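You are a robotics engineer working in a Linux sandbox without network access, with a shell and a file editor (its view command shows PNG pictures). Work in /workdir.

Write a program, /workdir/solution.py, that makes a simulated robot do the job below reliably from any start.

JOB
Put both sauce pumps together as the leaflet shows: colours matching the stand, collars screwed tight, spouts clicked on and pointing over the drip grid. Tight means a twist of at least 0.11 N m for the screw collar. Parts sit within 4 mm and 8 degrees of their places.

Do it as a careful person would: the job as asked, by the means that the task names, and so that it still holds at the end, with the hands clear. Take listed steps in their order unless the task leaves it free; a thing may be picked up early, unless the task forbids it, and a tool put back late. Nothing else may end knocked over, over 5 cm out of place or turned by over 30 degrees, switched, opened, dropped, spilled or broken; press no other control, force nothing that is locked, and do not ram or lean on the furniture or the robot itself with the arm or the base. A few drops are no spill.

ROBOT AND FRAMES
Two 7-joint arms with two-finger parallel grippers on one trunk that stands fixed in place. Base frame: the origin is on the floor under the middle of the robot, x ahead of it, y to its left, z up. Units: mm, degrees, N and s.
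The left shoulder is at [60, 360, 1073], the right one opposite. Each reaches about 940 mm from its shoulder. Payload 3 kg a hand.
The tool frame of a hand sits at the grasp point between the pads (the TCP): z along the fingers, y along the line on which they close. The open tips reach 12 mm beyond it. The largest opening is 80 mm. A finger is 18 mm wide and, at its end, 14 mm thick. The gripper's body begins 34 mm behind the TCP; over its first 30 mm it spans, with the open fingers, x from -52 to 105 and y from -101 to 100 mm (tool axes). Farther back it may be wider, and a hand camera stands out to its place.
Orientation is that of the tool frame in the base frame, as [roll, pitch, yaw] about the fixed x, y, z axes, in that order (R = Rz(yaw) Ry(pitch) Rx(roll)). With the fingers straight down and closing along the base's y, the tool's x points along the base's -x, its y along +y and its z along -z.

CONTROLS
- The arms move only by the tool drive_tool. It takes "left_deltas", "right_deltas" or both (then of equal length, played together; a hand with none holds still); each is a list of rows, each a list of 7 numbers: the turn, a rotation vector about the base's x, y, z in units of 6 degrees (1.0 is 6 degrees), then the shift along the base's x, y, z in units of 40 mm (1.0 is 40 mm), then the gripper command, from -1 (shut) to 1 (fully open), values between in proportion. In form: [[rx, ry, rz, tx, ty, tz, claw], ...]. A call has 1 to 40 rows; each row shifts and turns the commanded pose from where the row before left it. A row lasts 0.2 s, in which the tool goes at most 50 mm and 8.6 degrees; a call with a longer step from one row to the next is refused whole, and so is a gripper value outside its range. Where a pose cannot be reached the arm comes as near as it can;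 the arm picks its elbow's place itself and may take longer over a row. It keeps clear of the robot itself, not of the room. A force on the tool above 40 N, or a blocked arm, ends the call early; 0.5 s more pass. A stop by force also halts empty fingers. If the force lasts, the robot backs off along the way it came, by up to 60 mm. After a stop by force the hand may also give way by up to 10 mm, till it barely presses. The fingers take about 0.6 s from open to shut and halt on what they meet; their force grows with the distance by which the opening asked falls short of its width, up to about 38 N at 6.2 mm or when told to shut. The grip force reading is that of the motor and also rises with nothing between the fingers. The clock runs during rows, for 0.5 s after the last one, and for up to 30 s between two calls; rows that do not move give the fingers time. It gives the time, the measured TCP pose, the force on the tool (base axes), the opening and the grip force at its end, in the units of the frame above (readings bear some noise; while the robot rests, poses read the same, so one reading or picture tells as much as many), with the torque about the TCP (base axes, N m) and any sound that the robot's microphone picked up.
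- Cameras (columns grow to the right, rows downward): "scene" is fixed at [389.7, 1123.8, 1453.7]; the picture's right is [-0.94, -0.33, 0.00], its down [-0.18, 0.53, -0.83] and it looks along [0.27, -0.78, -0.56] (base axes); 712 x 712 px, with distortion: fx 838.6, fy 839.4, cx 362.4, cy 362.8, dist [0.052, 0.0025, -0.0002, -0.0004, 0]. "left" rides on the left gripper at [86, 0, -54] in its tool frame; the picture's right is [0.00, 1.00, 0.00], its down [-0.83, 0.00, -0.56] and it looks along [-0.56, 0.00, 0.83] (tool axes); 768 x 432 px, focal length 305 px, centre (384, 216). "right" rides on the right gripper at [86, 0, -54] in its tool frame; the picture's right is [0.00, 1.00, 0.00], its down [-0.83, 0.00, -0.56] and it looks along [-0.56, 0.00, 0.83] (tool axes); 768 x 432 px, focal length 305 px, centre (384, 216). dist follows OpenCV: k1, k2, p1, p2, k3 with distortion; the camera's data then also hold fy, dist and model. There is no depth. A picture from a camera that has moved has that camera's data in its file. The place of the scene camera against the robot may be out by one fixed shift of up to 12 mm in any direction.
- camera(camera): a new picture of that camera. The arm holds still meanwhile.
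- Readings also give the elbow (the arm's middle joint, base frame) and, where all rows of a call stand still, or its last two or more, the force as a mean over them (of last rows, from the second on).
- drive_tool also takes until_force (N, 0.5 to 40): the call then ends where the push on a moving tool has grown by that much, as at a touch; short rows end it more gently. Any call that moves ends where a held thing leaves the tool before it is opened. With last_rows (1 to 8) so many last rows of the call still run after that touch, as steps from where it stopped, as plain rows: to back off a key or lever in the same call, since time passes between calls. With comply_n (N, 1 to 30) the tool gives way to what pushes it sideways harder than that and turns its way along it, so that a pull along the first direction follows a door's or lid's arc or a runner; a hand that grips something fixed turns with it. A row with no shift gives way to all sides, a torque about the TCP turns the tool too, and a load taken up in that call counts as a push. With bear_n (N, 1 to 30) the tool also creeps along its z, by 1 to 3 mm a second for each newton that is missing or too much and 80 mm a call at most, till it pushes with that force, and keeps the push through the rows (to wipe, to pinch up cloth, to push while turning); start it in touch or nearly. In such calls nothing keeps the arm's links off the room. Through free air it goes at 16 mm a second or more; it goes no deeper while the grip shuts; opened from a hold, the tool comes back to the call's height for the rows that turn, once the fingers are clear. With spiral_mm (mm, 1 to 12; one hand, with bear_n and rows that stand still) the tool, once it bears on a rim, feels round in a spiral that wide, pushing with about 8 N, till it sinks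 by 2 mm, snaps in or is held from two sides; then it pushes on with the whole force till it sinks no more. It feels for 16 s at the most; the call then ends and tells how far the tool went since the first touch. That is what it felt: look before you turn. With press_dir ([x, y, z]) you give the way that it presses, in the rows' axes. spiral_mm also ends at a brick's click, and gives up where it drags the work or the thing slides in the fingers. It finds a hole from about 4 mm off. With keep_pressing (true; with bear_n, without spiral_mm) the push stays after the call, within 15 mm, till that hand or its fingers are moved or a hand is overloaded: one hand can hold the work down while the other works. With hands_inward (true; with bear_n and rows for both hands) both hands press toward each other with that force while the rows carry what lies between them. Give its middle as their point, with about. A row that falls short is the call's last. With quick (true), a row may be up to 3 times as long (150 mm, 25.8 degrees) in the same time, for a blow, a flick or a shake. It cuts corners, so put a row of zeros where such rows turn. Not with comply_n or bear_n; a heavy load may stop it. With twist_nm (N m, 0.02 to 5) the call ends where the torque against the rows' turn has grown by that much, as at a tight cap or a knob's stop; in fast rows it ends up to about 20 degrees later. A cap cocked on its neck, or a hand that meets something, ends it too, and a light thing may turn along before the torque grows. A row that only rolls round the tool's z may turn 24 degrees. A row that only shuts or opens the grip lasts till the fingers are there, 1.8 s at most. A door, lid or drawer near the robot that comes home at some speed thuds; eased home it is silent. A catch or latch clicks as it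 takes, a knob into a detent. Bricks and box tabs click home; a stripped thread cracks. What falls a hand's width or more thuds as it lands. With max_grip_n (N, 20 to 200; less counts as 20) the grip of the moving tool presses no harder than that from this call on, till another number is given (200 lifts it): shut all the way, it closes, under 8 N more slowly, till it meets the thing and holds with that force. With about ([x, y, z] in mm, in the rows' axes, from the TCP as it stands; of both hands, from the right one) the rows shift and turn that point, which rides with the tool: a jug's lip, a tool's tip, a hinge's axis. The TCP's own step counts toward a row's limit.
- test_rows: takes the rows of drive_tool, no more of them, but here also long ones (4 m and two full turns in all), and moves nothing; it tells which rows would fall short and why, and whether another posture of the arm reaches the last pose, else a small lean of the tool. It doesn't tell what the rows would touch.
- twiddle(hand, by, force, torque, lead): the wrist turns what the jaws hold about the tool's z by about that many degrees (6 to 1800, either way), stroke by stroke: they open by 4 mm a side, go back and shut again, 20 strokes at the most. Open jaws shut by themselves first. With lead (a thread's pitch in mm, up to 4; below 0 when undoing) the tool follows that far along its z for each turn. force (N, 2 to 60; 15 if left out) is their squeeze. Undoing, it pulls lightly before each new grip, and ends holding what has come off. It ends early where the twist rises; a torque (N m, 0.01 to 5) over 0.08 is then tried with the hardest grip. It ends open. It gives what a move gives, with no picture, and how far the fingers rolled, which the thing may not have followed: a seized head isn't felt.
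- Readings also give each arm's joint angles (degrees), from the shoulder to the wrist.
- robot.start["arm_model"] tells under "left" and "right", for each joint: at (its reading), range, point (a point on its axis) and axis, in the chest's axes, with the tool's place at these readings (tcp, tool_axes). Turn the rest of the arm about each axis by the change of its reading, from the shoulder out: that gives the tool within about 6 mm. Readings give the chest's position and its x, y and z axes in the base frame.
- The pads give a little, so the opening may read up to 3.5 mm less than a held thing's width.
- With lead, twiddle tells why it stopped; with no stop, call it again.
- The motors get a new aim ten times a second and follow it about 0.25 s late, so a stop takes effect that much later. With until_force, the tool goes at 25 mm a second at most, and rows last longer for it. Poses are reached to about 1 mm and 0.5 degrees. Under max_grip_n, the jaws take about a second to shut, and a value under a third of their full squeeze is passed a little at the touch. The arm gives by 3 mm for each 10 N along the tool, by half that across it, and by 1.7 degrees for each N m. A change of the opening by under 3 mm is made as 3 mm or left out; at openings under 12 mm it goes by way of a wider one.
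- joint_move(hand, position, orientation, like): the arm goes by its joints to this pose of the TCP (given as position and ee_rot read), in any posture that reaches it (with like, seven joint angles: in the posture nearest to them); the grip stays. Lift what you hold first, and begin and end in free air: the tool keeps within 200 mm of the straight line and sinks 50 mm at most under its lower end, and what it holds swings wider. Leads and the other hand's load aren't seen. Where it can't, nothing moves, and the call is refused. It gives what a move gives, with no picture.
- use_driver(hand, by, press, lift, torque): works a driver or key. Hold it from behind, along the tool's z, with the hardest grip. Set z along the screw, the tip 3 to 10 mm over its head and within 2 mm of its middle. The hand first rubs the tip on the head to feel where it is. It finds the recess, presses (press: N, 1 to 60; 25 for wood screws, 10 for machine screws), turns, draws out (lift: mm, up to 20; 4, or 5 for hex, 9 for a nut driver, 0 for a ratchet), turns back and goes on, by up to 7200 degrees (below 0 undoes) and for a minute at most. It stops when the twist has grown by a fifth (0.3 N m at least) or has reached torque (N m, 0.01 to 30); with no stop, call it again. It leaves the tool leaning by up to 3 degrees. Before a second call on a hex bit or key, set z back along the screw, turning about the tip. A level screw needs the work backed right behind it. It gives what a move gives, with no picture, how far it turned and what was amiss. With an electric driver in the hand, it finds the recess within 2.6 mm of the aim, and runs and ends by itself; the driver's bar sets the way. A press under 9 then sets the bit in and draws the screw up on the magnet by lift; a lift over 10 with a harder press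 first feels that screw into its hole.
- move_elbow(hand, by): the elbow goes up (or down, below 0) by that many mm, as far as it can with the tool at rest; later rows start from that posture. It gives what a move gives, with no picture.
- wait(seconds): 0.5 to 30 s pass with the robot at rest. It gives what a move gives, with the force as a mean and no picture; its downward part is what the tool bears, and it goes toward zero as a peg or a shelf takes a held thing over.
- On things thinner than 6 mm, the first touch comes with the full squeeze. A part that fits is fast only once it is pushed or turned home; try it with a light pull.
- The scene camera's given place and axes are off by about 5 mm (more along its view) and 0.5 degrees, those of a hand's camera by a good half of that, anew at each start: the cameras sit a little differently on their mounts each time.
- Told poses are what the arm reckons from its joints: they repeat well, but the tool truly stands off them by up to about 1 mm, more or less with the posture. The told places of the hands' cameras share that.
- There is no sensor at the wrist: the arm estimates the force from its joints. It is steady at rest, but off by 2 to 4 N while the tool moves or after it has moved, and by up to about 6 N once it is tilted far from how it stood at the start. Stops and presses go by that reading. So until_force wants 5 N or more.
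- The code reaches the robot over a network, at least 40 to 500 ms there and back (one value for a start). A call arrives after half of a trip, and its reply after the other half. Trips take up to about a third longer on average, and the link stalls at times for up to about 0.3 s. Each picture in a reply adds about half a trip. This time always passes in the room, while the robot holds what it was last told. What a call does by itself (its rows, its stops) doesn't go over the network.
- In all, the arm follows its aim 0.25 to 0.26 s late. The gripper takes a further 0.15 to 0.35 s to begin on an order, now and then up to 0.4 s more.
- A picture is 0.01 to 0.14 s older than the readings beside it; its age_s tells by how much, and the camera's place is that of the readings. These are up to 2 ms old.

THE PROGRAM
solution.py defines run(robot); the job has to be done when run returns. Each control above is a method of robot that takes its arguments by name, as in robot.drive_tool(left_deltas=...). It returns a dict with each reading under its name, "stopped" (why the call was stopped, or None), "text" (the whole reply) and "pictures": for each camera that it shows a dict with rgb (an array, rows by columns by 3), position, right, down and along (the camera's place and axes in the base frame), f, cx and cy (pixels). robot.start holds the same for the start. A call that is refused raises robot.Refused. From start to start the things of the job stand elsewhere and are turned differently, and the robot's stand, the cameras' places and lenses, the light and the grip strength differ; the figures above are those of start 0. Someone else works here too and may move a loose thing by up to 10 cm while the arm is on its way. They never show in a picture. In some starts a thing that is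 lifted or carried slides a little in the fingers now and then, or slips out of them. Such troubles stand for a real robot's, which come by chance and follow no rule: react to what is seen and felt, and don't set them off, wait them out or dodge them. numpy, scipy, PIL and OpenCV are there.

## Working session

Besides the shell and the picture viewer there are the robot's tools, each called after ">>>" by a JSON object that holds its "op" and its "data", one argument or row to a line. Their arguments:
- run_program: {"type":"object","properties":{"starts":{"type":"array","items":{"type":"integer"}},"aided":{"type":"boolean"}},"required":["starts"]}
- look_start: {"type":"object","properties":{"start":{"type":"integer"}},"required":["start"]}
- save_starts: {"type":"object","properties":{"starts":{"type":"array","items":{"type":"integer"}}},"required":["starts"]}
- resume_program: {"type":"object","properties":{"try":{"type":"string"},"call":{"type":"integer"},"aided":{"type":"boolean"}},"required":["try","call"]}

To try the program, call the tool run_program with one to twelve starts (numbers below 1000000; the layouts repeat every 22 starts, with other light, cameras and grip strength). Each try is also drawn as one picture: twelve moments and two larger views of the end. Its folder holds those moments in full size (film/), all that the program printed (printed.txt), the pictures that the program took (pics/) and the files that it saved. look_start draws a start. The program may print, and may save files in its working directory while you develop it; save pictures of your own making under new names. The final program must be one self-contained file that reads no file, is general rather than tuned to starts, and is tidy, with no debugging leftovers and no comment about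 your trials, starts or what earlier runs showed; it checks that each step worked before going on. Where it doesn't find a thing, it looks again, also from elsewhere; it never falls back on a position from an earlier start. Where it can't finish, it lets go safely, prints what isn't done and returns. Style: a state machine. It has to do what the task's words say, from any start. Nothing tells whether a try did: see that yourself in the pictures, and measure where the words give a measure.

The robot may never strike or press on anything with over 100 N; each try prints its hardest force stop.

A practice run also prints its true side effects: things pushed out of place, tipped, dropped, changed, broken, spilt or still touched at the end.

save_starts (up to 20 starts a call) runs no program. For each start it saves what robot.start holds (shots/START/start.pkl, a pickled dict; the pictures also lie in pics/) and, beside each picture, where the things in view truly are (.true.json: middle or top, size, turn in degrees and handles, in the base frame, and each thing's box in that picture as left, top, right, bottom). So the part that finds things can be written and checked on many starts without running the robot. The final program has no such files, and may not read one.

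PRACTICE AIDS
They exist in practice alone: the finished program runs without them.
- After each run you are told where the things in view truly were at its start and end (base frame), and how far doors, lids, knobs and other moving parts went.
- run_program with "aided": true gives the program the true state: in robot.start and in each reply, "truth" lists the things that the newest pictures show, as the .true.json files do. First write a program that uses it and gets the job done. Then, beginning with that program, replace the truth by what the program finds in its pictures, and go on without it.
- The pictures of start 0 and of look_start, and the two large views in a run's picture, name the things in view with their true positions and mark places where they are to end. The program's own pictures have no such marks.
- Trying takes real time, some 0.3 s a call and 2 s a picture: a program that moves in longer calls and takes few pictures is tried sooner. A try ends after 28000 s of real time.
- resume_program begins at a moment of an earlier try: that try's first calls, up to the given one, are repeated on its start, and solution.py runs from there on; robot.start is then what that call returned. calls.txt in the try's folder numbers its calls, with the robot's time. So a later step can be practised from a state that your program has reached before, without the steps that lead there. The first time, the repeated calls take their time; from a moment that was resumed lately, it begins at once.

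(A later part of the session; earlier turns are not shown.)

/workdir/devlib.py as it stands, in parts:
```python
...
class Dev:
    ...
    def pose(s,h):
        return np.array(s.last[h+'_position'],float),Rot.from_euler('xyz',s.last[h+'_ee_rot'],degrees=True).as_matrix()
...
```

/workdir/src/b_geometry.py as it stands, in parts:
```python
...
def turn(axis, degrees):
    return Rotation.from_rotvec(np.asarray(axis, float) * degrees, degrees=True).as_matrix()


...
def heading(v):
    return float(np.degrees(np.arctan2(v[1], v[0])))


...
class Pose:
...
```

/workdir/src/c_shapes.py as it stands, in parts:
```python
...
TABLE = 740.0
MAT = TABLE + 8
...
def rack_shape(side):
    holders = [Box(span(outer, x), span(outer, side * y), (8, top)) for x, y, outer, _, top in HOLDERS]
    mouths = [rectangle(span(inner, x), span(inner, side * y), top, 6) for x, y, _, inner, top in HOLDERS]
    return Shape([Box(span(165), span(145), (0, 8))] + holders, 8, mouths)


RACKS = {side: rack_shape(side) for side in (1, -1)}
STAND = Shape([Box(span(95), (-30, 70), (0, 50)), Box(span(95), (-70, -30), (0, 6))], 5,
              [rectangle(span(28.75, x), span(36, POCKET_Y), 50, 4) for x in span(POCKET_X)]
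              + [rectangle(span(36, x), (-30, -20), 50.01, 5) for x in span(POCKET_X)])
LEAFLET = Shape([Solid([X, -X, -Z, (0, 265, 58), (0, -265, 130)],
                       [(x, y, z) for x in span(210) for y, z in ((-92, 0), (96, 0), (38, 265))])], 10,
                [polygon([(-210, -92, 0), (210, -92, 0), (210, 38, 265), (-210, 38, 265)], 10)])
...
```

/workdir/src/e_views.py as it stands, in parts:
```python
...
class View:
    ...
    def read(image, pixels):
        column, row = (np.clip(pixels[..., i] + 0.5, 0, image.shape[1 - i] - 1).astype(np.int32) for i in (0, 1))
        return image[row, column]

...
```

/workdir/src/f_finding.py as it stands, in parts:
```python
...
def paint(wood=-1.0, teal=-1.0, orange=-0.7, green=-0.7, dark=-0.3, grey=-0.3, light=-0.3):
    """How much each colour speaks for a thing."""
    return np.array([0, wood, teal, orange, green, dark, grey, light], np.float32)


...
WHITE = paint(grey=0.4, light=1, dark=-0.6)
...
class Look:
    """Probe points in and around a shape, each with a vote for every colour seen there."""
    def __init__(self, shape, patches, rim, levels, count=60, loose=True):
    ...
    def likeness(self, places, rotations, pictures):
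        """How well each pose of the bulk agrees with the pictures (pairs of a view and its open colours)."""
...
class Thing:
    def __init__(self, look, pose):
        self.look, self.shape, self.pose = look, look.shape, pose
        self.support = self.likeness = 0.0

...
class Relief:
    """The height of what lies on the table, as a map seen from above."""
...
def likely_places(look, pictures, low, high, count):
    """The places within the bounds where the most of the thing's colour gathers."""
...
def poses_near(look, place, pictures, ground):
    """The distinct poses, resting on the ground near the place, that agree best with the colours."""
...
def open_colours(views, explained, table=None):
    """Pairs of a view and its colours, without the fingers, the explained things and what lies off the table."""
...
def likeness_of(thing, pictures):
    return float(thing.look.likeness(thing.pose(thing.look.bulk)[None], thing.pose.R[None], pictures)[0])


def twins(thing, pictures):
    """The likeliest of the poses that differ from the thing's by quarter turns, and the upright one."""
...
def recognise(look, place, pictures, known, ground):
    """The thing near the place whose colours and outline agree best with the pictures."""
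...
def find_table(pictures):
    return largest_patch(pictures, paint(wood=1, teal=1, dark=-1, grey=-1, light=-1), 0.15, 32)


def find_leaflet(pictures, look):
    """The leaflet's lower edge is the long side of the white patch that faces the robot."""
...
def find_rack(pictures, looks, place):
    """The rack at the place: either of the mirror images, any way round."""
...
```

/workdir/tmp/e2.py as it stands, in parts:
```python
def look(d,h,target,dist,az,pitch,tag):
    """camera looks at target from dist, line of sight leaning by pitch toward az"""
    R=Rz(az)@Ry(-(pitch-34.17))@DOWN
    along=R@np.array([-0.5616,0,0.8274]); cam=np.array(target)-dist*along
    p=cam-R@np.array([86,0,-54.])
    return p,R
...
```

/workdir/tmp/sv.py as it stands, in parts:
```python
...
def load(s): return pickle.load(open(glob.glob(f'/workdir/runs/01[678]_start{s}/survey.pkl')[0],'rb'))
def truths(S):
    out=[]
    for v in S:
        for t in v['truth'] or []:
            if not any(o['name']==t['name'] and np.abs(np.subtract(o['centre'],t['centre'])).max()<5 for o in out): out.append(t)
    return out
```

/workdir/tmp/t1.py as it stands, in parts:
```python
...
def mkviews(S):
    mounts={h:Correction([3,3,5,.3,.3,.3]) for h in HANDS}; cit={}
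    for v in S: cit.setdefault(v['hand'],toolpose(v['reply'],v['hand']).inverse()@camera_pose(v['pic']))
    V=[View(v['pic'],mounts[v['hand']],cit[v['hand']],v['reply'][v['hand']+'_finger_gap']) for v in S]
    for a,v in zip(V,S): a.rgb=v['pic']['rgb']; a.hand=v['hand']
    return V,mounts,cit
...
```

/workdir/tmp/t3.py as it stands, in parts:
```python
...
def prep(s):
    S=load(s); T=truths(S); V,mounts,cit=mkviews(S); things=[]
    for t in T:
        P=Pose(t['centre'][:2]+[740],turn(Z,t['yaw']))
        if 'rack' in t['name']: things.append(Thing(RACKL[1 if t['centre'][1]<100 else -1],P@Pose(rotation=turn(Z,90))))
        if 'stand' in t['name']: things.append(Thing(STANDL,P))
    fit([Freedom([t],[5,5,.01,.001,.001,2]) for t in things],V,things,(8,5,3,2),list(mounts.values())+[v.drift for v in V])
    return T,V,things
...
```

```bash
cd /workdir && cat src/f_finding.py; cat tmp/t2.py
```

```text
# --------------------------------------------------------------------------
# Finding things by their colours
# --------------------------------------------------------------------------

RANDOM = np.random.default_rng(0)
GOOD_SUPPORT, POOR_LIKENESS = 0.78, 0.15
LEVEL = (8, 8, 0.01, 0.001, 0.001, 4)


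def paint(wood=-1.0, teal=-1.0, orange=-0.7, green=-0.7, dark=-0.3, grey=-0.3, light=-0.3):
    """How much each colour speaks for a thing."""
    return np.array([0, wood, teal, orange, green, dark, grey, light], np.float32)


CHROME = paint(wood=-0.6, teal=-0.6, dark=0.7, grey=0.8, light=1.6)
STEEL = paint(dark=0.6, grey=1, light=0.6)
WHITE = paint(grey=0.4, light=1, dark=-0.6)
BLACK = paint(dark=1, grey=0.6, orange=0, light=0)
YELLOW = paint(orange=1, grey=0, light=0, dark=0)


def outline_probes(shape, count, where):
    """Random points of the shape's possible outlines, and the outward directions there."""
    eyes = 500 * unit(RANDOM.normal(size=(8, 3)))
    points = np.vstack([solid.edges(shape.step) for solid in shape.outlined]
                       + [solid.limbs(eye, shape.step) for solid in shape.outlined for eye in eyes])[:, :3]
    points = points[(shape.distance(points) > -0.5) & (where(*points.T) if where else True)]
    points = RANDOM.permutation(points)[:count]
    slopes = [shape.distance(points + 2 * axis) - shape.distance(points - 2 * axis) for axis in np.eye(3)]
    return points, unit(np.transpose(slopes))


def resting_rotations(count, loose):
    """Random rotations: upright ones and, for a loose thing, also leaning, lying and tumbled ones."""
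    angles = RANDOM.uniform(-180, 180, (count, 3))
    tilts = [np.zeros(count), RANDOM.normal(0, 15, count), RANDOM.normal(82, 10, count), angles[:, 1]]
    angles[:, 1] = np.choose(RANDOM.choice(4, count, p=(0.15, 0.2, 0.45, 0.2)) * loose, tilts)
    return Rotation.from_euler("zyz", angles, degrees=True).as_matrix()


class Look:
    """Probe points in and around a shape, each with a vote for every colour seen there."""

    def __init__(self, shape, patches, rim, levels, count=60, loose=True):
        self.shape, self.levels, self.loose = shape, levels, loose
        self.votes = patches[0][0]
        groups = []
        for colours, weight, where in patches:
            points, outward = outline_probes(shape, count, where)
            groups += [(points - rim * outward, colours, weight),
                       (points + rim * outward, -np.clip(colours, 0, 1), 0.6 * weight)]
        self.bulk = groups[0][0].mean(0)
        self.probes = np.vstack([points for points, _, _ in groups]) - self.bulk
        self.table = np.vstack([np.tile(colours, (len(points), 1)) for points, colours, _ in groups])
        self.weights = np.concatenate([np.full(len(points), weight / len(points)) for points, _, weight in groups])

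    def likeness(self, places, rotations, pictures):
        """How well each pose of the bulk agrees with the pictures (pairs of a view and its open colours)."""
        points = (self.probes @ rotations.transpose(0, 2, 1) + places[:, None]).astype(np.float32)
        total, count = np.zeros(points.shape[:2]), np.full(points.shape[:2], 0.5)
        for view, colours in pictures:
            seen = view.read(colours, view.project(points))
            total += self.table[np.arange(len(self.table)), seen]
            count += seen != UNKNOWN
        return (total / count) @ self.weights


class Thing:
    def __init__(self, look, pose):
        self.look, self.shape, self.pose = look, look.shape, pose
        self.support = self.likeness = 0.0

    def merit(self):
        return self.support + 0.5 * self.likeness

    @property
    def middle(self):
        return self.pose(self.shape.middle)

    def pieces(self):
        return [self.pose(solid.corners) for solid in self.shape.solids]


class Relief:
    """The height of what lies on the table, as a map seen from above."""
    CORNER, SIZE, CELL = np.array([300, -900]), (550, 1000), 2

    def __init__(self, things, under=None):
        self.heights = np.full(self.SIZE, TABLE, np.float32) if under is None else under.heights.copy()
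        for thing in things:
            for solid in thing.shape.solids:
                self.add(thing.pose, solid)

    def cells(self, points):
        return np.clip(np.rint((points[..., :2] - self.CORNER) / self.CELL), 0, np.array(self.SIZE) - 1).astype(int)

    def add(self, pose, solid):
        cells = self.cells(pose(solid.corners))
        window = tuple(slice(low, high + 1) for low, high in zip(cells.min(0), cells.max(0)))
        normals = solid.normals @ pose.R.T
        places = np.moveaxis(np.mgrid[window], 0, -1) * self.CELL + self.CORNER - pose.p[:2]
        rise = np.where(np.abs(normals[:, 2]) < 1e-4, 1e-4, normals[:, 2])
        levels = pose.p[2] + (solid.offsets - places @ normals[:, :2].T) / rise
        top, bottom = levels[..., rise > 0].min(-1), levels[..., rise < 0].max(-1)
        np.maximum(self.heights[window], np.where(top > bottom, top, 0), out=self.heights[window], casting="unsafe")

    def widened(self, margin):
        wide = Relief([], self)
        size = 2 * round(margin / self.CELL) + 1
        wide.heights = cv2.dilate(self.heights, cv2.getStructuringElement(cv2.MORPH_ELLIPSE, (size, size)))
        return wide

    def clearance(self, points):
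        """How far each set of points lies above the relief at the least."""
        cells = self.cells(points)
        return (points[..., 2] - self.heights[cells[..., 0], cells[..., 1]]).min(-1)


def plan_view(pictures, votes, level, corner, size, cell):
    """The mean vote of the colours seen through each cell of a level plane."""
    total, count = np.full(size, -1.0), np.ones(size)
    grid = np.array([(0, cell, corner[0]), (cell, 0, corner[1]), (0, 0, level), (0, 0, 1)], float)
    rows, columns = np.ogrid[:size[0], :size[1]]
    for view, colours in pictures:
        mapping = view.projection() @ grid
        seen = cv2.warpPerspective(colours, mapping, size[::-1], flags=cv2.INTER_NEAREST | cv2.WARP_INVERSE_MAP)
        seen[mapping[2, 0] * columns + mapping[2, 1] * rows + mapping[2, 2] < 20] = UNKNOWN
        total += votes[seen]
        count += seen != UNKNOWN
    return total / count


def likely_places(look, pictures, low, high, count):
    """The places within the bounds where the most of the thing's colour gathers."""
    cell = 2 if look.shape.radius < 50 else 4
    size = tuple(int(n) for n in (high - low) / cell)
    width = np.ptp(look.shape.corners, axis=0)[:2].min() / cell
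    votes = np.max([ndimage.gaussian_filter(plan_view(pictures, look.votes, level, low, size, cell), width / 3)
                    for level in look.levels], 0)
    peaks = np.argwhere((votes == ndimage.maximum_filter(votes, int(width + 20 / cell))) & (votes > -0.4))
    return low + cell * peaks[np.argsort(-votes[tuple(peaks.T)])[:count]]


def climb(rate, places, rotations, shift, spread, climbers=8, rounds=18):
    """Improves the best of many poses by random steps of shrinking size."""
    merits = rate(places, rotations)
    best = np.argsort(-merits)[:climbers]
    places, rotations, merits = places[best], rotations[best], merits[best]
    for size in np.geomspace(1, 0.2, rounds):
        steps = size * RANDOM.normal(size=(16 * climbers, 6)) * (RANDOM.random((16 * climbers, 6)) < 0.6)
        turned = Rotation.from_rotvec(steps[:, 3:] * spread, degrees=True).as_matrix() @ np.tile(rotations, (16, 1, 1))
        moved = np.tile(places, (16, 1)) + steps[:, :3] * shift
        tried = rate(moved, turned)
        best = tried.reshape(16, -1).argmax(0) * climbers + np.arange(climbers)
        better = tried[best] > merits
        places[better], rotations[better], merits[better] = (v[best][better] for v in (moved, turned, tried))
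    order = np.argsort(-merits)
    return places[order], rotations[order], merits[order]


def poses_near(look, place, pictures, ground):
    """The distinct poses, resting on the ground near the place, that agree best with the colours."""
    shape, loose = look.shape, look.loose
    corners = shape.corners - look.bulk

    def height(places, rotations):
        return ground.clearance(corners @ rotations.transpose(0, 2, 1) + places[:, None])

    def rate(places, rotations):
        return (look.likeness(places, rotations, pictures)
                - 0.01 * np.maximum(np.abs(height(places, rotations)) - 3, 0))

    rotations = resting_rotations(700, loose)
    places = np.append(place, 0) + RANDOM.normal(0, 0.2 * shape.radius, (len(rotations), 3))
    places[:, 2] -= height(places, rotations)
    found = climb(rate, places, rotations, (0.08 * shape.radius + 1) * np.array([1, 1, loose]),
                  np.array([9, 9, 14] if loose else [0, 0, 6]))
    poses = []
    for place, rotation, merit in zip(*found):
        pose = Pose(place - rotation @ look.bulk, rotation)
        if merit > found[2][0] - 0.2 and all(mismatch(shape, pose, other) > 3 for other in poses):
            poses.append(pose)
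    return poses[:4]


def mismatch(shape, pose, other):
    """How far a shape at one pose stands out of itself at another."""
    return shape.distance(other.local(pose(shape.corners))).max()


def open_colours(views, explained, table=None):
    """Pairs of a view and its colours, without the fingers, the explained things and what lies off the table."""
    pictures = []
    for view in views:
        closed = view.blind | view.silhouette([piece for thing in explained for piece in thing.pieces()], 3)
        if table is not None:
            closed |= ~view.silhouette([table], -3)
        pictures.append((view, np.where(closed, UNKNOWN, view.colours).astype(np.uint8)))
    return pictures


def nearest_pictures(pictures, point, count=9):
    ranges = [np.linalg.norm(view.camera.p - point) + 1000 * view.read(view.blind, view.project(point))
              for view, _ in pictures]
    return [pictures[i] for i in np.argsort(ranges)[:count] if ranges[i] < 900]


def likeness_of(thing, pictures):
    return float(thing.look.likeness(thing.pose(thing.look.bulk)[None], thing.pose.R[None], pictures)[0])


def twins(thing, pictures):
    """The likeliest of the poses that differ from the thing's by quarter turns, and the upright one."""
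    bulk, rotation = thing.pose(thing.look.bulk), thing.pose.R
    if not thing.look.loose:
        return [thing.pose.turned(turn(Z, 180), thing.middle)]
    rotations = rotation @ Rotation.create_group("O").as_matrix()
    likeness = thing.look.likeness(np.tile(bulk, (len(rotations), 1)), rotations, pictures)
    chosen = [*rotations[np.argsort(-likeness)[:5]], align(thing.pose.axis + 1e-3 * X, Z) @ rotation]
    return [Pose(bulk - rotation @ thing.look.bulk, rotation) for rotation in chosen]


def recognise(look, place, pictures, known, ground):
    """The thing near the place whose colours and outline agree best with the pictures."""
    pictures = nearest_pictures(pictures, np.append(place, MAT + 20))
    views = [view for view, _ in pictures]
    spread = np.array([5, 5, 3, 8, 8, 8] if look.loose else LEVEL)
    widths = (9, 6, 4, 3, 2) if look.shape.radius > 50 else (5, 3, 2, 2)

    def fitted(pose):
        thing = Thing(look, pose)
        fit([Freedom([thing], spread)], views, known, widths)
        thing.support = edge_support(thing, views, known) or 0
        thing.likeness = likeness_of(thing, pictures)
        return thing

    poses = poses_near(look, place, pictures, ground)
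    best = max(map(fitted, poses), key=Thing.merit)
    if best.support < GOOD_SUPPORT and best.likeness > POOR_LIKENESS:
        best = max(best, *map(fitted, twins(best, pictures)), key=Thing.merit)
    for _ in range(6 * look.loose):
        if best.support > GOOD_SUPPORT or best.likeness < POOR_LIKENESS:
            break
        shaken = Pose(best.middle) @ nudge(RANDOM.normal(size=6) * np.minimum(spread, (3, 3, 2, 8, 8, 8)))
        best = max(best, fitted(shaken @ Pose(-best.middle) @ best.pose), key=Thing.merit)
    return best


def largest_patch(pictures, votes, threshold, bridge):
    """The convex outline of the largest patch of the given colours at the table's height."""
    low, cell = np.array([400, -700]), 4
    mask = ndimage.binary_opening(plan_view(pictures, votes, TABLE, low, (250, 450), cell) > threshold, iterations=3)
    patches, _ = ndimage.label(ndimage.binary_dilation(mask, iterations=bridge // cell))
    cells = np.argwhere(mask & (patches == np.bincount(patches[mask], minlength=1).argmax()))
    if not len(cells):
        return None
    hull = low + cell * cv2.approxPolyDP(cv2.convexHull(cells.astype(np.int32)), 1.5, True)[:, 0]
    return np.column_stack([hull, np.full(len(hull), TABLE)])


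def find_table(pictures):
    return largest_patch(pictures, paint(wood=1, teal=1, dark=-1, grey=-1, light=-1), 0.15, 32)


def find_leaflet(pictures, look):
    """The leaflet's lower edge is the long side of the white patch that faces the robot."""
    outline = largest_patch(pictures, paint(light=1, grey=1, dark=0, orange=0), 0.3, 4)
    if outline is None:
        return None
    sides = np.roll(outline, -1, 0) - outline
    front = np.argmin(sides[:, 1])
    pose = Pose(outline[front] + sides[front] / 2, turn(Z, heading(sides[front])))
    leaflet = Thing(look, pose @ Pose(-look.shape.corners[:, 1].min() * Y))
    fit([Freedom([leaflet], LEVEL)], [view for view, _ in pictures], [], (12, 8, 5, 3))
    return leaflet


def find_rack(pictures, looks, place):
    """The rack at the place: either of the mirror images, any way round."""
    pictures = nearest_pictures(pictures, np.append(place, MAT))
    views = [view for view, _ in pictures]
    pose = poses_near(looks[0], place, pictures, Relief([]))[0]
    racks = [Thing(look, pose @ Pose(rotation=turn(Z, angle))) for look in looks for angle in (0, 90, 180, 270)]
    for rack in racks:
        fit([Freedom([rack], LEVEL)], views, [], (12, 8, 5, 3))
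        rack.support = edge_support(rack, views, []) or 0
    return max(racks, key=Thing.merit)
import os; os.environ['OMP_NUM_THREADS']='1'; os.environ['OPENBLAS_NUM_THREADS']='1'
import sys,time; sys.path.insert(0,'/workdir/tmp')
exec(open('/workdir/tmp/t1.py').read().split("if __name__")[0])
exec(open('/workdir/src/f_finding.py').read())
cv2.setNumThreads(1)
RACKL={s:Look(RACKS[s],[(paint(teal=1,dark=0,grey=0,light=0,orange=0,green=0),1,None)],8,[748],100,False) for s in (1,-1)}
STANDL=Look(STAND,[(STEEL,0.85,lambda x,y,z:(z>44)&(y>-18)|(y<-32)),(YELLOW,0.15,lambda x,y,z:(z>47)&(y<-21)&(x<-12)&(x>-80))],4,[788],80,False)
LEAFL=type('L',(),dict(shape=LEAFLET))
lo=[748,756]
L=dict(ojar=Look(JAR,[(YELLOW,1,None)],3.5,[790],80),sjar=Look(JAR,[(BLACK,1,None)],3.5,[790],80),barrel=Look(BARREL,[(WHITE,.7,lambda x,y,z:z>70),(WHITE,.3,lambda x,y,z:z<70)],2.5,[772,826],40),
 ospout=Look(SPOUT,[(YELLOW,.6,lambda x,y,z:y>-14),(YELLOW,.4,lambda x,y,z:y<-18)],2,lo,30),sspout=Look(SPOUT,[(BLACK,.6,lambda x,y,z:y>-14),(BLACK,.4,lambda x,y,z:y<-18)],2,lo,30),
 collar=Look(COLLAR,[(STEEL,1,None)],2.5,lo),plunger=Look(PLUNGER,[(paint(green=1,dark=0),.7,lambda x,y,z:z<16),(CHROME,.3,lambda x,y,z:z>18)],2,lo,30),
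 spring=Look(SPRING,[(CHROME,1,None)],2,[748,760]),ball=Look(BALL,[(CHROME,1,None)],2.5,[747,755],30))
NAMES=dict(ojar='sesame oil jar',sjar='soy sauce jar',barrel='pump barrel',ospout='sesame oil spout',sspout='soy sauce spout',collar='screw collar',plunger='pump plunger',spring='pump spring',ball='valve ball')
opened=open_colours
def run(s):
    S=load(s); T=truths(S); V,mounts,cit=mkviews(S); t0=time.time()
    P=opened(V,[]); table=find_table(P); things=[]; P=opened(V,[],table); ground=Relief([])
    low,high=table.min(0)[:2],table.max(0)[:2]
    for place in likely_places(RACKL[1],P,low,high,2):
        things.append(find_rack(P,list(RACKL.values()),place))
    def find(look,P,ground,nseed):
        return sorted([recognise(look,place,P,things,ground) for place in likely_places(look,P,low,high,nseed)],key=lambda t:-t.merit())
    c=find(STANDL,P,ground,3); things.append(c[0]); m=[round(t.merit(),2) for t in c]
    fit([Freedom([t],[5,5,.01,.001,.001,2]) for t in things],V,things,(8,5,3,2),list(mounts.values())+[v.drift for v in V])
    tr=[t for t in T if 'stand' in t['name']][0]; sup=[round(edge_support(t,V,things),2) for t in things]
    c=[find_leaflet(opened(V,things[2:]),LEAFL)]; c[0].support=edge_support(c[0],V,[]); things.append(c[0]); ground=Relief(things[:3])
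    print(s,'BAD' if min(sup)<.65 or c[0].support<.55 else '',m,(things[2].middle-tr['centre'])[:2],sup,'leaf',c[0].middle.round()[:2],round(heading(c[0].pose.R[:,0])),round(c[0].support,2),[(t['centre'][:2],t['yaw']) for t in T if 'leaf' in t['name']],round(time.time()-t0,1))
    for name,look in L.items():
        if os.environ.get('F'): break
        n=1 if name[1:] in('jar','spout') else 2
        P=opened(V,things[2:],table)
        c=find(look,P,ground,n+2); acc=[]
        msg=''
        for t in c:
            if any(np.linalg.norm(t.middle-o.middle)<look.shape.radius*.7 for o in acc): continue
            tr=min((x for x in T if x['name']==NAMES[name]),key=lambda x:np.linalg.norm(x['centre']-t.middle))
            d=t.middle-tr['centre']; dt=angle_between(t.pose.axis,Z)-tr['tilt']
            if name=='spring': dt=min(dt,180-angle_between(t.pose.axis,Z)-tr['tilt'],key=abs)
            if name=='ball': dt=0
            if len(acc)<n: acc.append(t); msg+=f" {'OK' if np.linalg.norm(d)<3 and abs(dt)<4 else 'BAD!'} {d.round(1)} {dt:.0f}/{tr['tilt']} e{t.support:.2f} l{t.likeness:.2f} |"
            else: msg+=f" ({t.middle.round()} e{t.support:.2f} l{t.likeness:.2f})"; break
        things+=acc; print('  ',s,name,msg+(' BAD! missing' if len(acc)<n else ''))
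    print('  time',time.time()-t0)
    return V,things
if __name__=='__main__':
    for s in map(int,sys.argv[1:]): V,things=run(s)
    cv2.imwrite('/workdir/tmp/m.png',np.vstack([overlay(V[i],things,blind=False) for i in (5,13)])[...,::-1])
```

```bash
cd /workdir && cat tmp/t1.py tmp/sv.py tmp/s1.py devlib.py; cat tmp/truth.py; ls runs | tail -30; ls start0/pics
```

```text
import sys,time; sys.path.insert(0,'/workdir/tmp')
from sv import *
for f in ('a_head','b_geometry','c_shapes','e_views'): exec(open(f'/workdir/src/{f}.py').read())
np.set_printoptions(precision=2,suppress=True,linewidth=170)
def toolpose(r,h): return Pose(r[h+'_position'],Rotation.from_euler('xyz',r[h+'_ee_rot'],degrees=True).as_matrix())
def mkviews(S):
    mounts={h:Correction([3,3,5,.3,.3,.3]) for h in HANDS}; cit={}
    for v in S: cit.setdefault(v['hand'],toolpose(v['reply'],v['hand']).inverse()@camera_pose(v['pic']))
    V=[View(v['pic'],mounts[v['hand']],cit[v['hand']],v['reply'][v['hand']+'_finger_gap']) for v in S]
    for a,v in zip(V,S): a.rgb=v['pic']['rgb']; a.hand=v['hand']
    return V,mounts,cit
class T_:
    def __init__(s,shape,pose): s.shape=shape; s.pose=pose
    @property
    def middle(s): return s.pose(s.shape.middle)
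def overlay(v,things,k=2,blind=True):
    im=cv2.resize(v.rgb,None,fx=k,fy=k,interpolation=cv2.INTER_CUBIC); c=v.camera
    if blind:
        cs,_=cv2.findContours(cv2.resize(v.blind.astype('u1'),None,fx=k,fy=k),cv2.RETR_LIST,cv2.CHAIN_APPROX_NONE); cv2.drawContours(im,cs,-1,(255,0,0),1)
    for t in things:
        e=t.pose(t.shape.outline(t.pose.local(c.p))[:,:3]); e=e[v.visible(e,[o for o in things if o is not t])]
        for u in ((v.pixels(c.local(e))+.5)*k).astype(int): cv2.circle(im,(int(u[0]),int(u[1])),1,(0,255,255),-1)
    return im
if __name__=='__main__':
  for s in range(100,122):
    S=load(s); T=truths(S); t0=time.time(); V,mounts,cit=mkviews(S); t1=time.time()
    things=[]
    for t in T:
        P=Pose(t['centre'][:2]+[740],turn(Z,t['yaw']))
        if 'rack' in t['name']: things.append(T_(RACKS[1 if t['centre'][1]<100 else -1],P@Pose(rotation=turn(Z,90))))
        if 'stand' in t['name']: things.append(T_(STAND,P))
    p0=[t.pose for t in things]
    fit([Freedom([t],[5,5,.01,.001,.001,2]) for t in things],V,things,(8,5,3,2),list(mounts.values())+[v.drift for v in V])
    print(s,round(t1-t0,1),round(time.time()-t1,1),[((cit[h]@mounts[h].pose).p, mounts[h].pose.p) for h in HANDS],[ (t.pose.p-p.p)[:2] for t,p in zip(things,p0)],[round(edge_support(t,V,things),2) for t in things])
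    if s==105: 
        for v in V: v.mask_fingers(0)
        cv2.imwrite('/workdir/tmp/m.png',np.vstack([overlay(V[i],things) for i in (14,5)])[...,::-1])
import pickle,glob,numpy as np
def load(s): return pickle.load(open(glob.glob(f'/workdir/runs/01[678]_start{s}/survey.pkl')[0],'rb'))
def truths(S):
    out=[]
    for v in S:
        for t in v['truth'] or []:
            if not any(o['name']==t['name'] and np.abs(np.subtract(o['centre'],t['centre'])).max()<5 for o in out): out.append(t)
    return out
import pickle,time
def run(robot):
    t0=time.time(); out=[]
    def jm(h,x,y,yaw,z=1000):
        P=Pose((x,y,z),turn(Z,yaw)@DOWN); q=posture(h,P)
        if q is None: print('no ik',h,x,y,yaw); return None
        try: r=robot.joint_move(hand=h,position=P.p.tolist(),orientation=Rotation.from_matrix(P.R).as_euler('xyz',degrees=True).tolist(),like=q.tolist())
        except robot.Refused as e: print('refused',h,x,y,yaw,e); return None
        pass
        return r
    def view(h,*a):
        r=jm(h,*a)
        if r:
            c=robot.camera(camera=h); out.append(dict(hand=h,pic=c['pictures'][h],truth=c.get('truth'),reply={k:v for k,v in r.items() if k not in('pictures','truth')}))
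    view('left',620,700,0)
    for v in [(620,100,0),(620,-100,0),(620,-300,0),(770,-250,0),(740,0,0),(700,80,-90),(750,-100,-90),(750,-290,90),(740,-60,90),(760,-120,180)]: view('right',*v)
    jm('right',600,-480,0,1050)
    for v in [(770,620,0),(770,380,0),(620,480,0),(620,240,0),(750,320,90),(720,90,90),(760,330,-90),(750,700,-90),(790,500,-180),(790,230,-180)]: view('left',*v)
    pickle.dump(out,open('survey.pkl','wb'))
import numpy as np, pickle, os, time
from scipy.spatial.transform import Rotation as Rot
def Rz(a): return Rot.from_euler('z',a,degrees=True).as_matrix()
def Ry(a): return Rot.from_euler('y',a,degrees=True).as_matrix()
def Rx(a): return Rot.from_euler('x',a,degrees=True).as_matrix()
DOWN=np.diag([-1.,1,-1])
def tool(az,tilt,spin):
    """fingers lean toward azimuth az by tilt; spin 0: camera on the near side"""
    return Rz(az)@Ry(-tilt)@Rz(spin)@DOWN
class Dev:
    def __init__(s,robot):
        s.r=robot; s.last=robot.start; s.grip={'left':1.,'right':1.}; s.shots=[]
    def pose(s,h):
        return np.array(s.last[h+'_position'],float),Rot.from_euler('xyz',s.last[h+'_ee_rot'],degrees=True).as_matrix()
    def rows(s,h,p,R,step=40,ang=7,grip=None):
        p0,R0=s.pose(h); d=np.array(p,float)-p0; rv=Rot.from_matrix(R@R0.T).as_rotvec(degrees=True)
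        n=int(max(1,np.ceil(np.linalg.norm(d)/step),np.ceil(np.linalg.norm(rv)/ang)))
        if grip is not None: s.grip[h]=grip
        return [list(rv/n/6)+list(d/n/40)+[s.grip[h]] for _ in range(n)]
    def go(s,h,p,R,step=40,ang=7,grip=None,**k):
        rows=s.rows(h,p,R,step,ang,grip)
        for i in range(0,len(rows),40):
            s.last=s.r.drive_tool(**{h+'_deltas':rows[i:i+40]},**k)
            if s.last['stopped']: print('STOP',s.last['stopped']);break
        p1,R1=s.pose(h)
        print('go',h,np.round(p,1),'err',np.round(p1-p,1),round(np.degrees(Rot.from_matrix(R1@R.T).magnitude()),2),'q',s.last[h+'_joint angles'],'F',s.last[h+'_contact_force'],'gap',s.last[h+'_finger_gap'],'t',s.last['clock'])
        return s.last
    def jm(s,h,p,R,like=None):
        k={} if like is None else {'like':list(like)}
        try:
            s.last=s.r.joint_move(hand=h,position=[float(x) for x in p],orientation=[float(x) for x in Rot.from_matrix(R).as_euler('xyz',degrees=True)],**k)
        except s.r.Refused as e:
            print('refused',h,p,e); return None
        p1,R1=s.pose(h)
        print('jm',h,np.round(p,1),'err',np.round(p1-p,1),round(np.degrees(Rot.from_matrix(R1@R.T).magnitude()),2),'q',s.last[h+'_joint angles'],'t',s.last['clock'],s.last['stopped'])
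        return s.last
    def pic(s,c,tag=''):
        r=s.r.camera(camera=c)
        s.shots.append(dict(cam=c,tag=tag,pic=r['pictures'][c],reply={k:v for k,v in r.items() if k!='pictures'}))
        return r
    def save(s,name='shots.pkl'):
        pickle.dump(s.shots,open(name,'wb'))
def show(r,h='left'):
    print('  t',r['clock'],r[h+'_position'],r[h+'_ee_rot'],'F',r[h+'_contact_force'],'M',r[h+'_moment'],'gap',r[h+'_finger_gap'],r[h+'_finger_force'])
    for l in r['text'].split('\n'):
        if not l.startswith(('left_','right_','chest','clock','left joints','right joints')): print('   >>',l[:230])
def truth(r,*names):
    for t in r.get('truth',[]):
        if any(n in t['name'] for n in names): print('   T',t['name'],t['centre'],t['yaw'],t['tilt'],{k:v for k,v in t.items() if k not in ('name','centre','yaw','tilt','size','foot_top_z','box')})
class D2(Dev):
    def dr(s,rows,h='left',**k):
        s.last=s.r.drive_tool(**{h+'_deltas':rows},**k); show(s.last,h); return s.last
    def g(s,mm,h='left',**k):
        s.grip[h]=mm/40-1; return s.dr([[0,0,0,0,0,0,s.grip[h]]],h,**k)
    def down(s,dz,f=6,step=4,h='left',**k):
        n=int(np.ceil(abs(dz)/step)); return s.dr([[0,0,0,0,0,-dz/n/40,s.grip[h]]]*n,h,until_force=f,**k)
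    def up(s,dz,h='left',step=20):
        n=int(np.ceil(abs(dz)/step)); return s.dr([[0,0,0,0,0,dz/n/40,s.grip[h]]]*n,h)
    def fine(s,p,R,h='left'):
        s.go(h,p,R)
        for i in range(2):
            if np.linalg.norm(s.pose(h)[0]-p)>0.5: s.go(h,p,R)
import json,glob,pickle
def things(s):
    out=[]
    for c in ('scene','right','left'):
        for t in json.load(open(f'/workdir/shots/{s}/pics/000_{c}.true.json'))['things']:
            if not any(o['name']==t['name'] and o['centre']==t['centre'] for o in out): out.append(t)
    return sorted(out,key=lambda t:(t['name'],t['centre'][1]))
if __name__=='__main__':
  for s in list(range(24)):
    d=pickle.load(open(f'/workdir/shots/{s}/start.pkl','rb'))
    print('==',s,d['left_position'],d['right_position'],d['pictures']['scene']['position'], d['chest position'])
    T=things(s)
    print('   '+' | '.join(f"{t['name'].replace('pump ','').replace('sesame oil','O').replace('soy sauce','S').replace('valve ','').replace('screw ','')} {int(t['centre'][0])},{int(t['centre'][1])},{int(t['centre'][2])} y{int(t['yaw'])}"+(f" T{t['tilt']}" if t['tilt'] else '') for t in T))
008_start0
009_start0
010_start0
011_start0
012_start0
013_start0
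014_start0
015_start0
016_start100
016_start101
016_start102
016_start103
017_start104
017_start105
017_start106
017_start107
017_start108
017_start109
017_start110
017_start111
017_start112
017_start113
017_start114
017_start115
018_start116
018_start117
018_start118
018_start119
018_start120
018_start121
000_left.json
000_left.png
000_right.json
000_right.png
000_scene.json
000_scene.png
```

View /workdir/start0/pics/000_scene.png

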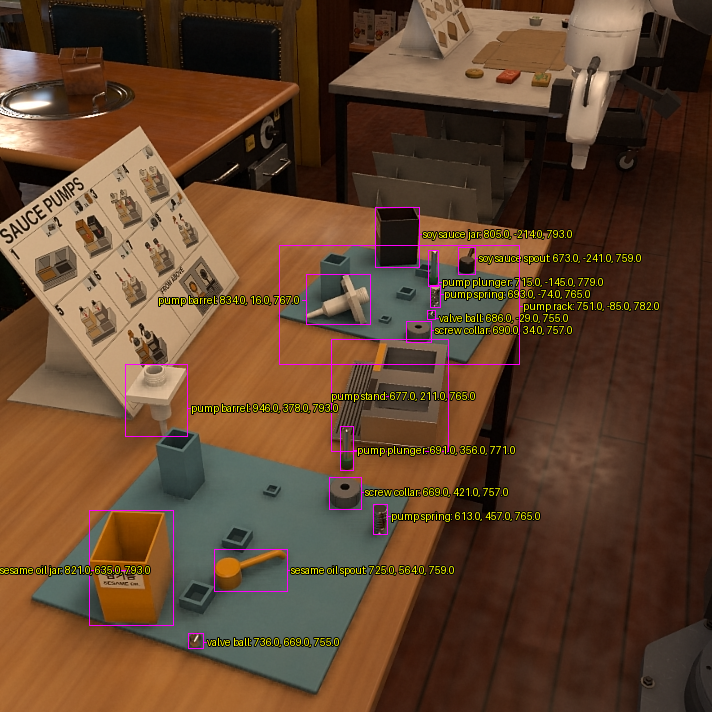

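```bash
cd /workdir && cat > tmp/lay.py <<'E'
import sys; sys.path.insert(0,'/workdir/tmp')
from sv import *
for s in range(110,132):
    s2=s if s<122 else s-22
    T=sorted(truths(load(s2)),key=lambda t:(t['name'],t['centre'][1]))
    print(s2%22,' '.join(f"{t['name'].replace('pump ','').replace('sesame oil ','O').replace('soy sauce ','S').replace('valve ','').replace('screw ','')[:4]}:{int(t['centre'][0])},{int(t['centre'][1])}"+(f",y{int(t['yaw'])}" if 'stand' in t['name'] else '')+(f",T{t['tilt']}" if t['tilt'] and 'ball' not in t['name'] else '') for t in T if 'rack' not in t['name']))
E
python tmp/lay.py; python - <<'E'
import sys; sys.path.insert(0,'/workdir/tmp')
from sv import *
S=load(100); print(S[3]['truth'][:3]); print(S[3]['reply'])
E
```

```text
0 barr:834,16,T73 barr:946,378 plun:715,-145 plun:691,356 spri:693,-74 spri:613,457 stan:677,211,y101 sauc:1120,167 coll:690,34 coll:669,421 Ojar:821,635 Ospo:725,564 Sjar:805,-214 Sspo:673,-241 ball:686,-29 ball:736,669
1 barr:944,-195 barr:863,377 plun:775,-136 plun:731,576 spri:782,-209 spri:794,415 stan:716,214,y-90 sauc:1107,189 coll:611,-31 coll:653,546 Ojar:900,660 Ospo:718,384,T24 Sjar:842,-123 Sspo:764,-40 ball:725,-92 ball:666,671
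2 barr:847,49,T75 barr:896,360 plun:725,-25 plun:725,404 spri:776,-143 spri:699,493 stan:685,230,y104 coll:669,3 coll:629,449 Ojar:906,657 Ospo:829,515 Sjar:847,-235 Sspo:642,-231,T3 ball:771,-54 ball:790,444
3 barr:826,98,T73 barr:822,419,T73 plun:761,111 plun:677,406 spri:756,28 spri:584,437 stan:760,269,y170 coll:649,26 coll:615,592 Ojar:847,660 Ospo:679,561 Sjar:920,-168,T10 Sspo:684,-159 ball:596,-52 ball:707,459
4 barr:818,-39,T73 barr:849,376,T75 plun:712,-51 plun:608,504 spri:629,10 spri:692,687,T90 stan:715,203,y179 sauc:1128,238 coll:783,-139 coll:708,531 Ojar:821,557 Ospo:641,369,T30 Sjar:919,-270,T11 Sspo:713,32,T3 ball:653,-177 ball:607,613
5 barr:812,-33,T73 barr:809,337,T73 plun:736,33,T94 plun:786,440 spri:602,-134 spri:748,419 stan:749,163,y146 coll:592,-17,T16 coll:635,358 Ojar:952,540,T10 Ospo:638,603 Sjar:857,-329,T10 Sspo:696,-183 ball:771,-110 ball:621,540
6 barr:864,-17,T73 barr:833,413,T86 plun:605,-174 plun:618,305 spri:739,-252 spri:616,480 stan:787,174,y87 coll:719,-65 coll:759,331,T19 Ojar:907,595 Ospo:714,591 Sjar:884,-311,T7 Sspo:690,15 ball:634,4 ball:637,365
7 barr:839,-129,T73 barr:847,558,T73 plun:696,36 plun:625,462 spri:740,36 spri:754,550 stan:737,153,y176 coll:589,49,T16 coll:615,358,T18 Ojar:840,337,T8 Ospo:713,478 Sjar:819,-269,T11 Sspo:660,-89 ball:712,-115 ball:589,477
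8 barr:793,-19,T71 barr:911,295 plun:589,-202 plun:707,554 spri:774,-125 spri:651,443 stan:735,157,y-165 coll:627,-80 coll:588,381,T23 Ojar:819,461 Ospo:632,319 Sjar:853,-326,T8 Sspo:702,-5,T30 ball:679,-290 ball:586,481
9 barr:874,-100,T73 barr:812,408 plun:747,-179 plun:578,627,T94 spri:646,-81 spri:609,538 stan:726,208,y173 sauc:1138,229 coll:785,-255,T18 coll:658,491 Ojar:842,599 Ospo:711,580 Sjar:922,-237 Sspo:697,-12 ball:626,27 ball:754,456
10 barr:899,-269 barr:807,664,T71 plun:677,-253 plun:780,510 spri:741,-241 spri:669,463 stan:760,217,y-7 sauc:1126,242 coll:624,-122 coll:610,422 Ojar:890,385 Ospo:688,575 Sjar:885,-190 Sspo:636,59,T12 ball:705,45 ball:737,304
11 barr:818,-268 barr:881,377 plun:746,92,T95 plun:622,462 spri:770,-15 spri:632,507 stan:753,199,y-162 sauc:1146,217 coll:624,-39 coll:719,563 Ojar:855,674 Ospo:599,610,T3 Sjar:826,-95 Sspo:687,-217 ball:624,33 ball:754,336
12 barr:805,-159,T73 barr:829,349 plun:665,-160 plun:619,644 spri:613,-79 spri:719,509 stan:669,202,y-108 sauc:1123,244 coll:649,-11 coll:641,600 Ojar:846,640 Ospo:737,633 Sjar:812,-271,T7 Sspo:599,-190,T3 ball:743,44 ball:783,414
13 barr:869,-120,T73 barr:842,375,T73 plun:726,-22 plun:585,367 spri:726,-180 spri:657,443 stan:747,220,y-179 sauc:1107,191 coll:667,29 coll:731,648 Ojar:929,625 Ospo:644,632 Sjar:854,-242 Sspo:616,-220,T3 ball:759,-241 ball:663,490
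14 barr:817,17,T73 barr:831,675 plun:641,-209 plun:681,442 spri:719,-62 spri:699,550 stan:681,203,y-74 coll:583,-203,T18 coll:769,366,T26 Ojar:937,340 Ospo:613,511 Sjar:822,-287 Sspo:723,-235 ball:666,-64 ball:630,599
15 barr:873,11,T73 barr:826,418,T73 plun:586,15 plun:717,527 spri:794,-183 spri:741,608 stan:712,214,y12 sauc:1113,219 coll:667,-158 coll:755,669,T19 Ojar:863,568 Ospo:634,684,T90 Sjar:843,-100 Sspo:708,-244 ball:610,-111 ball:776,568
16 barr:808,43,T81 barr:827,388,T73 plun:657,-234 plun:708,387 spri:579,12 spri:571,573,T90 stan:750,224,y49 coll:708,-64 coll:684,508 Ojar:934,593,T10 Ospo:794,679,T22 Sjar:838,-166 Sspo:612,-80 ball:737,45 ball:651,567
17 barr:844,-117,T3 barr:825,445,T73 plun:593,48,T94 plun:715,444 spri:772,-68 spri:664,316 stan:744,154,y-52 coll:695,-111 coll:662,528 Ojar:952,552,T7 Ospo:747,579 Sjar:834,-214 Sspo:606,-248,T21 ball:798,47 ball:590,394
18 barr:806,-18,T75 barr:819,376,T73 plun:732,-299 plun:745,418 spri:664,-99 spri:579,480 stan:792,158,y-177 coll:694,-36 coll:637,467 Ojar:961,306,T8 Ospo:749,632,T12 Sjar:840,-178 Sspo:640,-219 ball:597,-47 ball:781,507
19 barr:817,-19,T73 barr:834,686 plun:625,-135 plun:612,437 spri:645,72,T90 spri:768,476 stan:705,218,y115 coll:680,-90 coll:671,476 Ojar:842,543 Ospo:674,661 Sjar:834,-273,T7 Sspo:673,-231 ball:610,-45 ball:761,647
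20 barr:886,5,T71 barr:833,372 plun:773,-74 plun:670,422 spri:597,-227 spri:604,516 stan:763,206,y14 sauc:1150,187 coll:662,-16 coll:600,394,T18 Ojar:917,615 Ospo:786,502 Sjar:814,-168 Sspo:693,-232 ball:645,-67 ball:672,673
21 barr:866,-75,T78 barr:931,384 plun:691,-211 plun:695,511 spri:656,-237 spri:716,637 stan:812,205,y95 sauc:1113,158 coll:641,-26 coll:599,451 Ojar:811,511 Ospo:690,382 Sjar:911,-274,T7 Sspo:695,-93 ball:702,35 ball:721,562
[{'name': 'pump stand', 'centre': [669.0, 202.0, 765.0], 'size': [190.0, 140.0, 50.0], 'yaw': -108.0, 'tilt': 0, 'foot_top_z': [740.0, 790.0]}, {'name': 'sesame oil jar', 'centre': [846.0, 640.0, 793.0], 'size': [56.0, 70.0, 90.0], 'yaw': 158.0, 'tilt': 0, 'foot_top_z': [748.0, 838.0]}, {'name': 'pump barrel', 'centre': [829.0, 349.0, 793.0], 'size': [56.0, 70.0, 106.0], 'yaw': 97.0, 'tilt': 0, 'foot_top_z': [740.0, 846.0]}]
{'stopped': None, 'text': 'clock: 8.4\nleft_position: [619.8, 699.6, 1000.5]\nleft_ee_rot: [179.9, 0.0, 179.9]\nleft_contact_force: [-1.8, 0.0, 0.9]\nleft_moment: [0.0, -0.3, -0.02]\nleft_finger_gap: 79.9\nleft_finger_force: 0.0\nleft_joint angles: [-32.2, 22.1, 1.1, 99.0, -0.5, 58.9, -31.0]\nleft_elbow: [226.0, 463.1, 1335.2]\nright_position: [620.5, -299.8, 1000.1]\nright_ee_rot: [180.0, -0.2, -179.9]\nright_contact_force: [-0.8, 1.1, 0.0]\nright_moment: [-0.05, 0.04, 0.06]\nright_finger_gap: 79.9\nright_finger_force: 0.1\nright_joint angles: [14.6, 7.3, -8.7, 120.3, 1.4, 52.6, 5.1]\nright_elbow: [180.0, -342.1, 1375.9]\nchest position: [-0.0, 0.0, 1073.0]\nchest axes: [[1.0, -0.0002, 0.0], [0.0002, 1.0, 0.0001], [0.0, -0.0001, 1.0]]', 'clock': 8.4, 'left_position': [619.8, 699.6, 1000.5], 'left_ee_rot': [179.9, 0.0, 179.9], 'left_contact_force': [-1.8, 0.0, 0.9], 'left_moment': [0.0, -0.3, -0.02], 'left_finger_gap':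 79.9, 'left_finger_force': 0.0, 'left_joint angles': [-32.2, 22.1, 1.1, 99.0, -0.5, 58.9, -31.0], 'left_elbow': [226.0, 463.1, 1335.2], 'right_position': [620.5, -299.8, 1000.1], 'right_ee_rot': [180.0, -0.2, -179.9], 'right_contact_force': [-0.8, 1.1, 0.0], 'right_moment': [-0.05, 0.04, 0.06], 'right_finger_gap': 79.9, 'right_finger_force': 0.1, 'right_joint angles': [14.6, 7.3, -8.7, 120.3, 1.4, 52.6, 5.1], 'right_elbow': [180.0, -342.1, 1375.9], 'chest position': [-0.0, 0.0, 1073.0], 'chest axes': [[1.0, -0.0002, 0.0], [0.0002, 1.0, 0.0001], [0.0, -0.0001, 1.0]]}
```

```bash
cd /workdir && python - <<'E'
s=open('src/f_finding.py').read()
def rep(a,b,n=1):
    global s
    assert s.count(a)>=1,a
    s=s.replace(a,b)
rep('''    def __init__(self, look, pose):
        self.look, self.shape, self.pose = look, look.shape, pose
''','''    def __init__(self, shape, pose):
        self.shape, self.pose = shape, pose
''')
rep('''def likeness_of(thing, pictures):
    return float(thing.look.likeness(thing.pose(thing.look.bulk)[None], thing.pose.R[None], pictures)[0])
''','''def likeness_of(look, pose, pictures):
    return float(look.likeness(pose(look.bulk)[None], pose.R[None], pictures)[0])
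''')
rep('def twins(thing, pictures):','def twins(look, thing, pictures):')
rep('thing.look.','look.')
rep('thing = Thing(look, pose)','thing = Thing(look.shape, pose)')
rep('likeness_of(thing, pictures)','likeness_of(look, thing.pose, pictures)')
rep('twins(best, pictures)','twins(look, best, pictures)')
rep('def find_leaflet(pictures, look):','def find_leaflet(pictures):')
rep('Thing(look, pose @ Pose(-look.shape.corners[:, 1].min() * Y))','Thing(LEAFLET, pose @ Pose(-LEAFLET.corners[:, 1].min() * Y))')
rep('''    racks = [Thing(look, pose @ Pose(rotation=turn(Z, angle))) for look in looks for angle in (0, 90, 180, 270)]''','''    racks = [Thing(shape, pose @ Pose(rotation=turn(Z, angle))) for shape in RACKS for angle in (0, 90, 180, 270)]''')
rep('def find_rack(pictures, looks, place):','def find_rack(pictures, look, place):')
rep('poses_near(looks[0],','poses_near(look,')
open('src/f_finding.py','w').write(s)
s=open('src/c_shapes.py').read()
rep('RACKS = {side: rack_shape(side) for side in (1, -1)}','RACKS = rack_shape(1), rack_shape(-1)')
open('src/c_shapes.py','w').write(s)
s=open('src/g_kinds.py').read()
rep('''RACK_LOOKS = [Look(shape, [(paint(teal=1, dark=0, grey=0, light=0, orange=0, green=0), 1, None)], 8, [MAT], 100, False)
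              for shape in RACKS.values()]
''','''RACK_LOOK = Look(RACKS[0], [(paint(teal=1, dark=0, grey=0, light=0, orange=0, green=0), 1, None)], 8, [MAT], 100, False)
''')
rep('''LEAFLET_LOOK = Look(LEAFLET, [(WHITE, 1, None)], 8, [TABLE], 20, False)
''','')
open('src/g_kinds.py','w').write(s)
s=open('src/i_scene.py').read()
rep('super().__init__(kind.look, pose)','super().__init__(kind.shape, pose)')
rep('RACK_LOOKS[0]','RACK_LOOK'); rep('RACK_LOOKS','RACK_LOOK'); rep(', LEAFLET_LOOK','')
open('src/i_scene.py','w').write(s)
s=open('tmp/p1.py').read()
rep('RACK_LOOKS.index(t.look)','RACKS.index(t.shape)'); rep('RACK_LOOKS[i]','RACKS[i]'); rep('Thing(STAND_LOOK','Thing(STAND'); rep('LEAFLET_LOOK','LEAFLET')
open('tmp/p1.py','w').write(s)
E
(python tmp/p1.py $(seq 100 110) > tmp/p1a.txt 2>&1 &) ; python tmp/p1.py $(seq 111 121) > tmp/p1b.txt 2>&1; sleep 20; cat tmp/p1a.txt tmp/p1b.txt
```

```text
100 14 [] [('soy sauce jar', array([ 1.3, -2.4, -0.4]), 7, 7)] 24
101 14 [] [('sesame oil jar', array([0.6, 1.9, 0.8]), 0, 0), ('sesame oil spout', array([-0.6,  2.1,  0. ]), 0, 0), ('collar', array([-0.5,  2.1,  0.4]), 0, 0)] 24
102 14 [] [] 23
103 14 [] [] 28
104 14 [] [('sesame oil jar', array([1.8, 1.5, 0.2]), 10, 10)] 22
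111 14 [] [] 25
112 14 [] [('soy sauce spout', array([-1.2, -1.5,  0.6]), 3, 3)] 22
113 14 [] [('collar', array([-1.1,  1.8,  0.3]), 0, 0)] 22
114 14 [] [('soy sauce jar', array([ 1.8, -0.5,  0.8]), 10, 11)] 35
Traceback (most recent call last):
  File "/workdir/tmp/p1.py", line 21, in <module>
    t0=time.time(); S=load(s); T=truths(S); V=mkviews(S); sc=Scene(); sc.furnish(V)
                                                                      ~~~~~~~~~~^^^
  File "<string>", line 86, in furnish
Setback: the racks and the stand are not clearly seen
```

```bash
cd /workdir && cat tmp/p1a.txt | tail -8; cat > tmp/p1d.py <<'E'
exec(open('/workdir/tmp/p1.py').read().split("if __name__")[0])
def log(*a): print(*a)
for s in map(int,sys.argv[1:]):
    S=load(s); T=truths(S); V=mkviews(S)
    print([(t['name'],t['centre'],t['yaw']) for t in T if 'rack' in t['name'] or 'stand' in t['name']])
    table=find_table(open_colours(V,[])); P=open_colours(V,[],table); b=table.min(0)[:2],table.max(0)[:2]
    for k in range(3):
        racks=[find_rack(P,RACK_LOOK,pl) for pl in likely_places(RACK_LOOK,P,*b,2)]
        print([(r.middle,round(heading(r.pose.R[:,0])),round(r.support,2)) for r in racks])
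        st=[recognise(STAND_LOOK,pl,P,racks,Relief([])) for pl in likely_places(STAND_LOOK,P,*b,3)]
        print('  ',[(r.middle,round(heading(r.pose.R[:,0])),round(r.support,2),round(r.likeness,2)) for r in st])
E
python tmp/p1d.py 115
```

```text
100 14 [] [('soy sauce jar', array([ 1.3, -2.4, -0.4]), 7, 7)] 24
101 14 [] [('sesame oil jar', array([0.6, 1.9, 0.8]), 0, 0), ('sesame oil spout', array([-0.6,  2.1,  0. ]), 0, 0), ('collar', array([-0.5,  2.1,  0.4]), 0, 0)] 24
102 14 [] [] 23
103 14 [] [] 28
104 14 [] [('sesame oil jar', array([1.8, 1.5, 0.2]), 10, 10)] 22
[('pump stand', [749.0, 163.0, 765.0], 146.0), ('pump rack', [753.0, 458.0, 782.0], -91.0), ('pump rack', [752.0, -159.0, 782.0], -84.0)]
[(array([ 749.9, -160.2,  782. ]), 6, 0.52), (array([754.3, 458.6, 782. ]), -1, 0.52)]
   [(array([1171.9,  139.7,  765. ]), -99, 0.3, 0.29), (array([748.7, 163.2, 765. ]), 146, 0.51, 0.62), (array([ 874.9, -458.8,  765. ]), 121, 0.2, -0.05)]
[(array([ 749.9, -160.2,  782. ]), 6, 0.52), (array([754.3, 458.6, 782. ]), -2, 0.52)]
   [(array([1168. ,   50.6,  765. ]), 17, 0.41, 0.21), (array([748.7, 163.2, 765. ]), 146, 0.51, 0.62), (array([ 876.4, -458. ,  765. ]), 121, 0.2, -0.07)]
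[(array([ 749.9, -160.2,  782. ]), 6, 0.52), (array([754.3, 458.6, 782. ]), -1, 0.52)]
   [(array([1171.9,   87.6,  765. ]), -98, 0.36, 0.29), (array([748.7, 163.2, 765. ]), 146, 0.52, 0.62), (array([ 866.3, -469.4,  765. ]), 76, 0.19, -0.09)]
```

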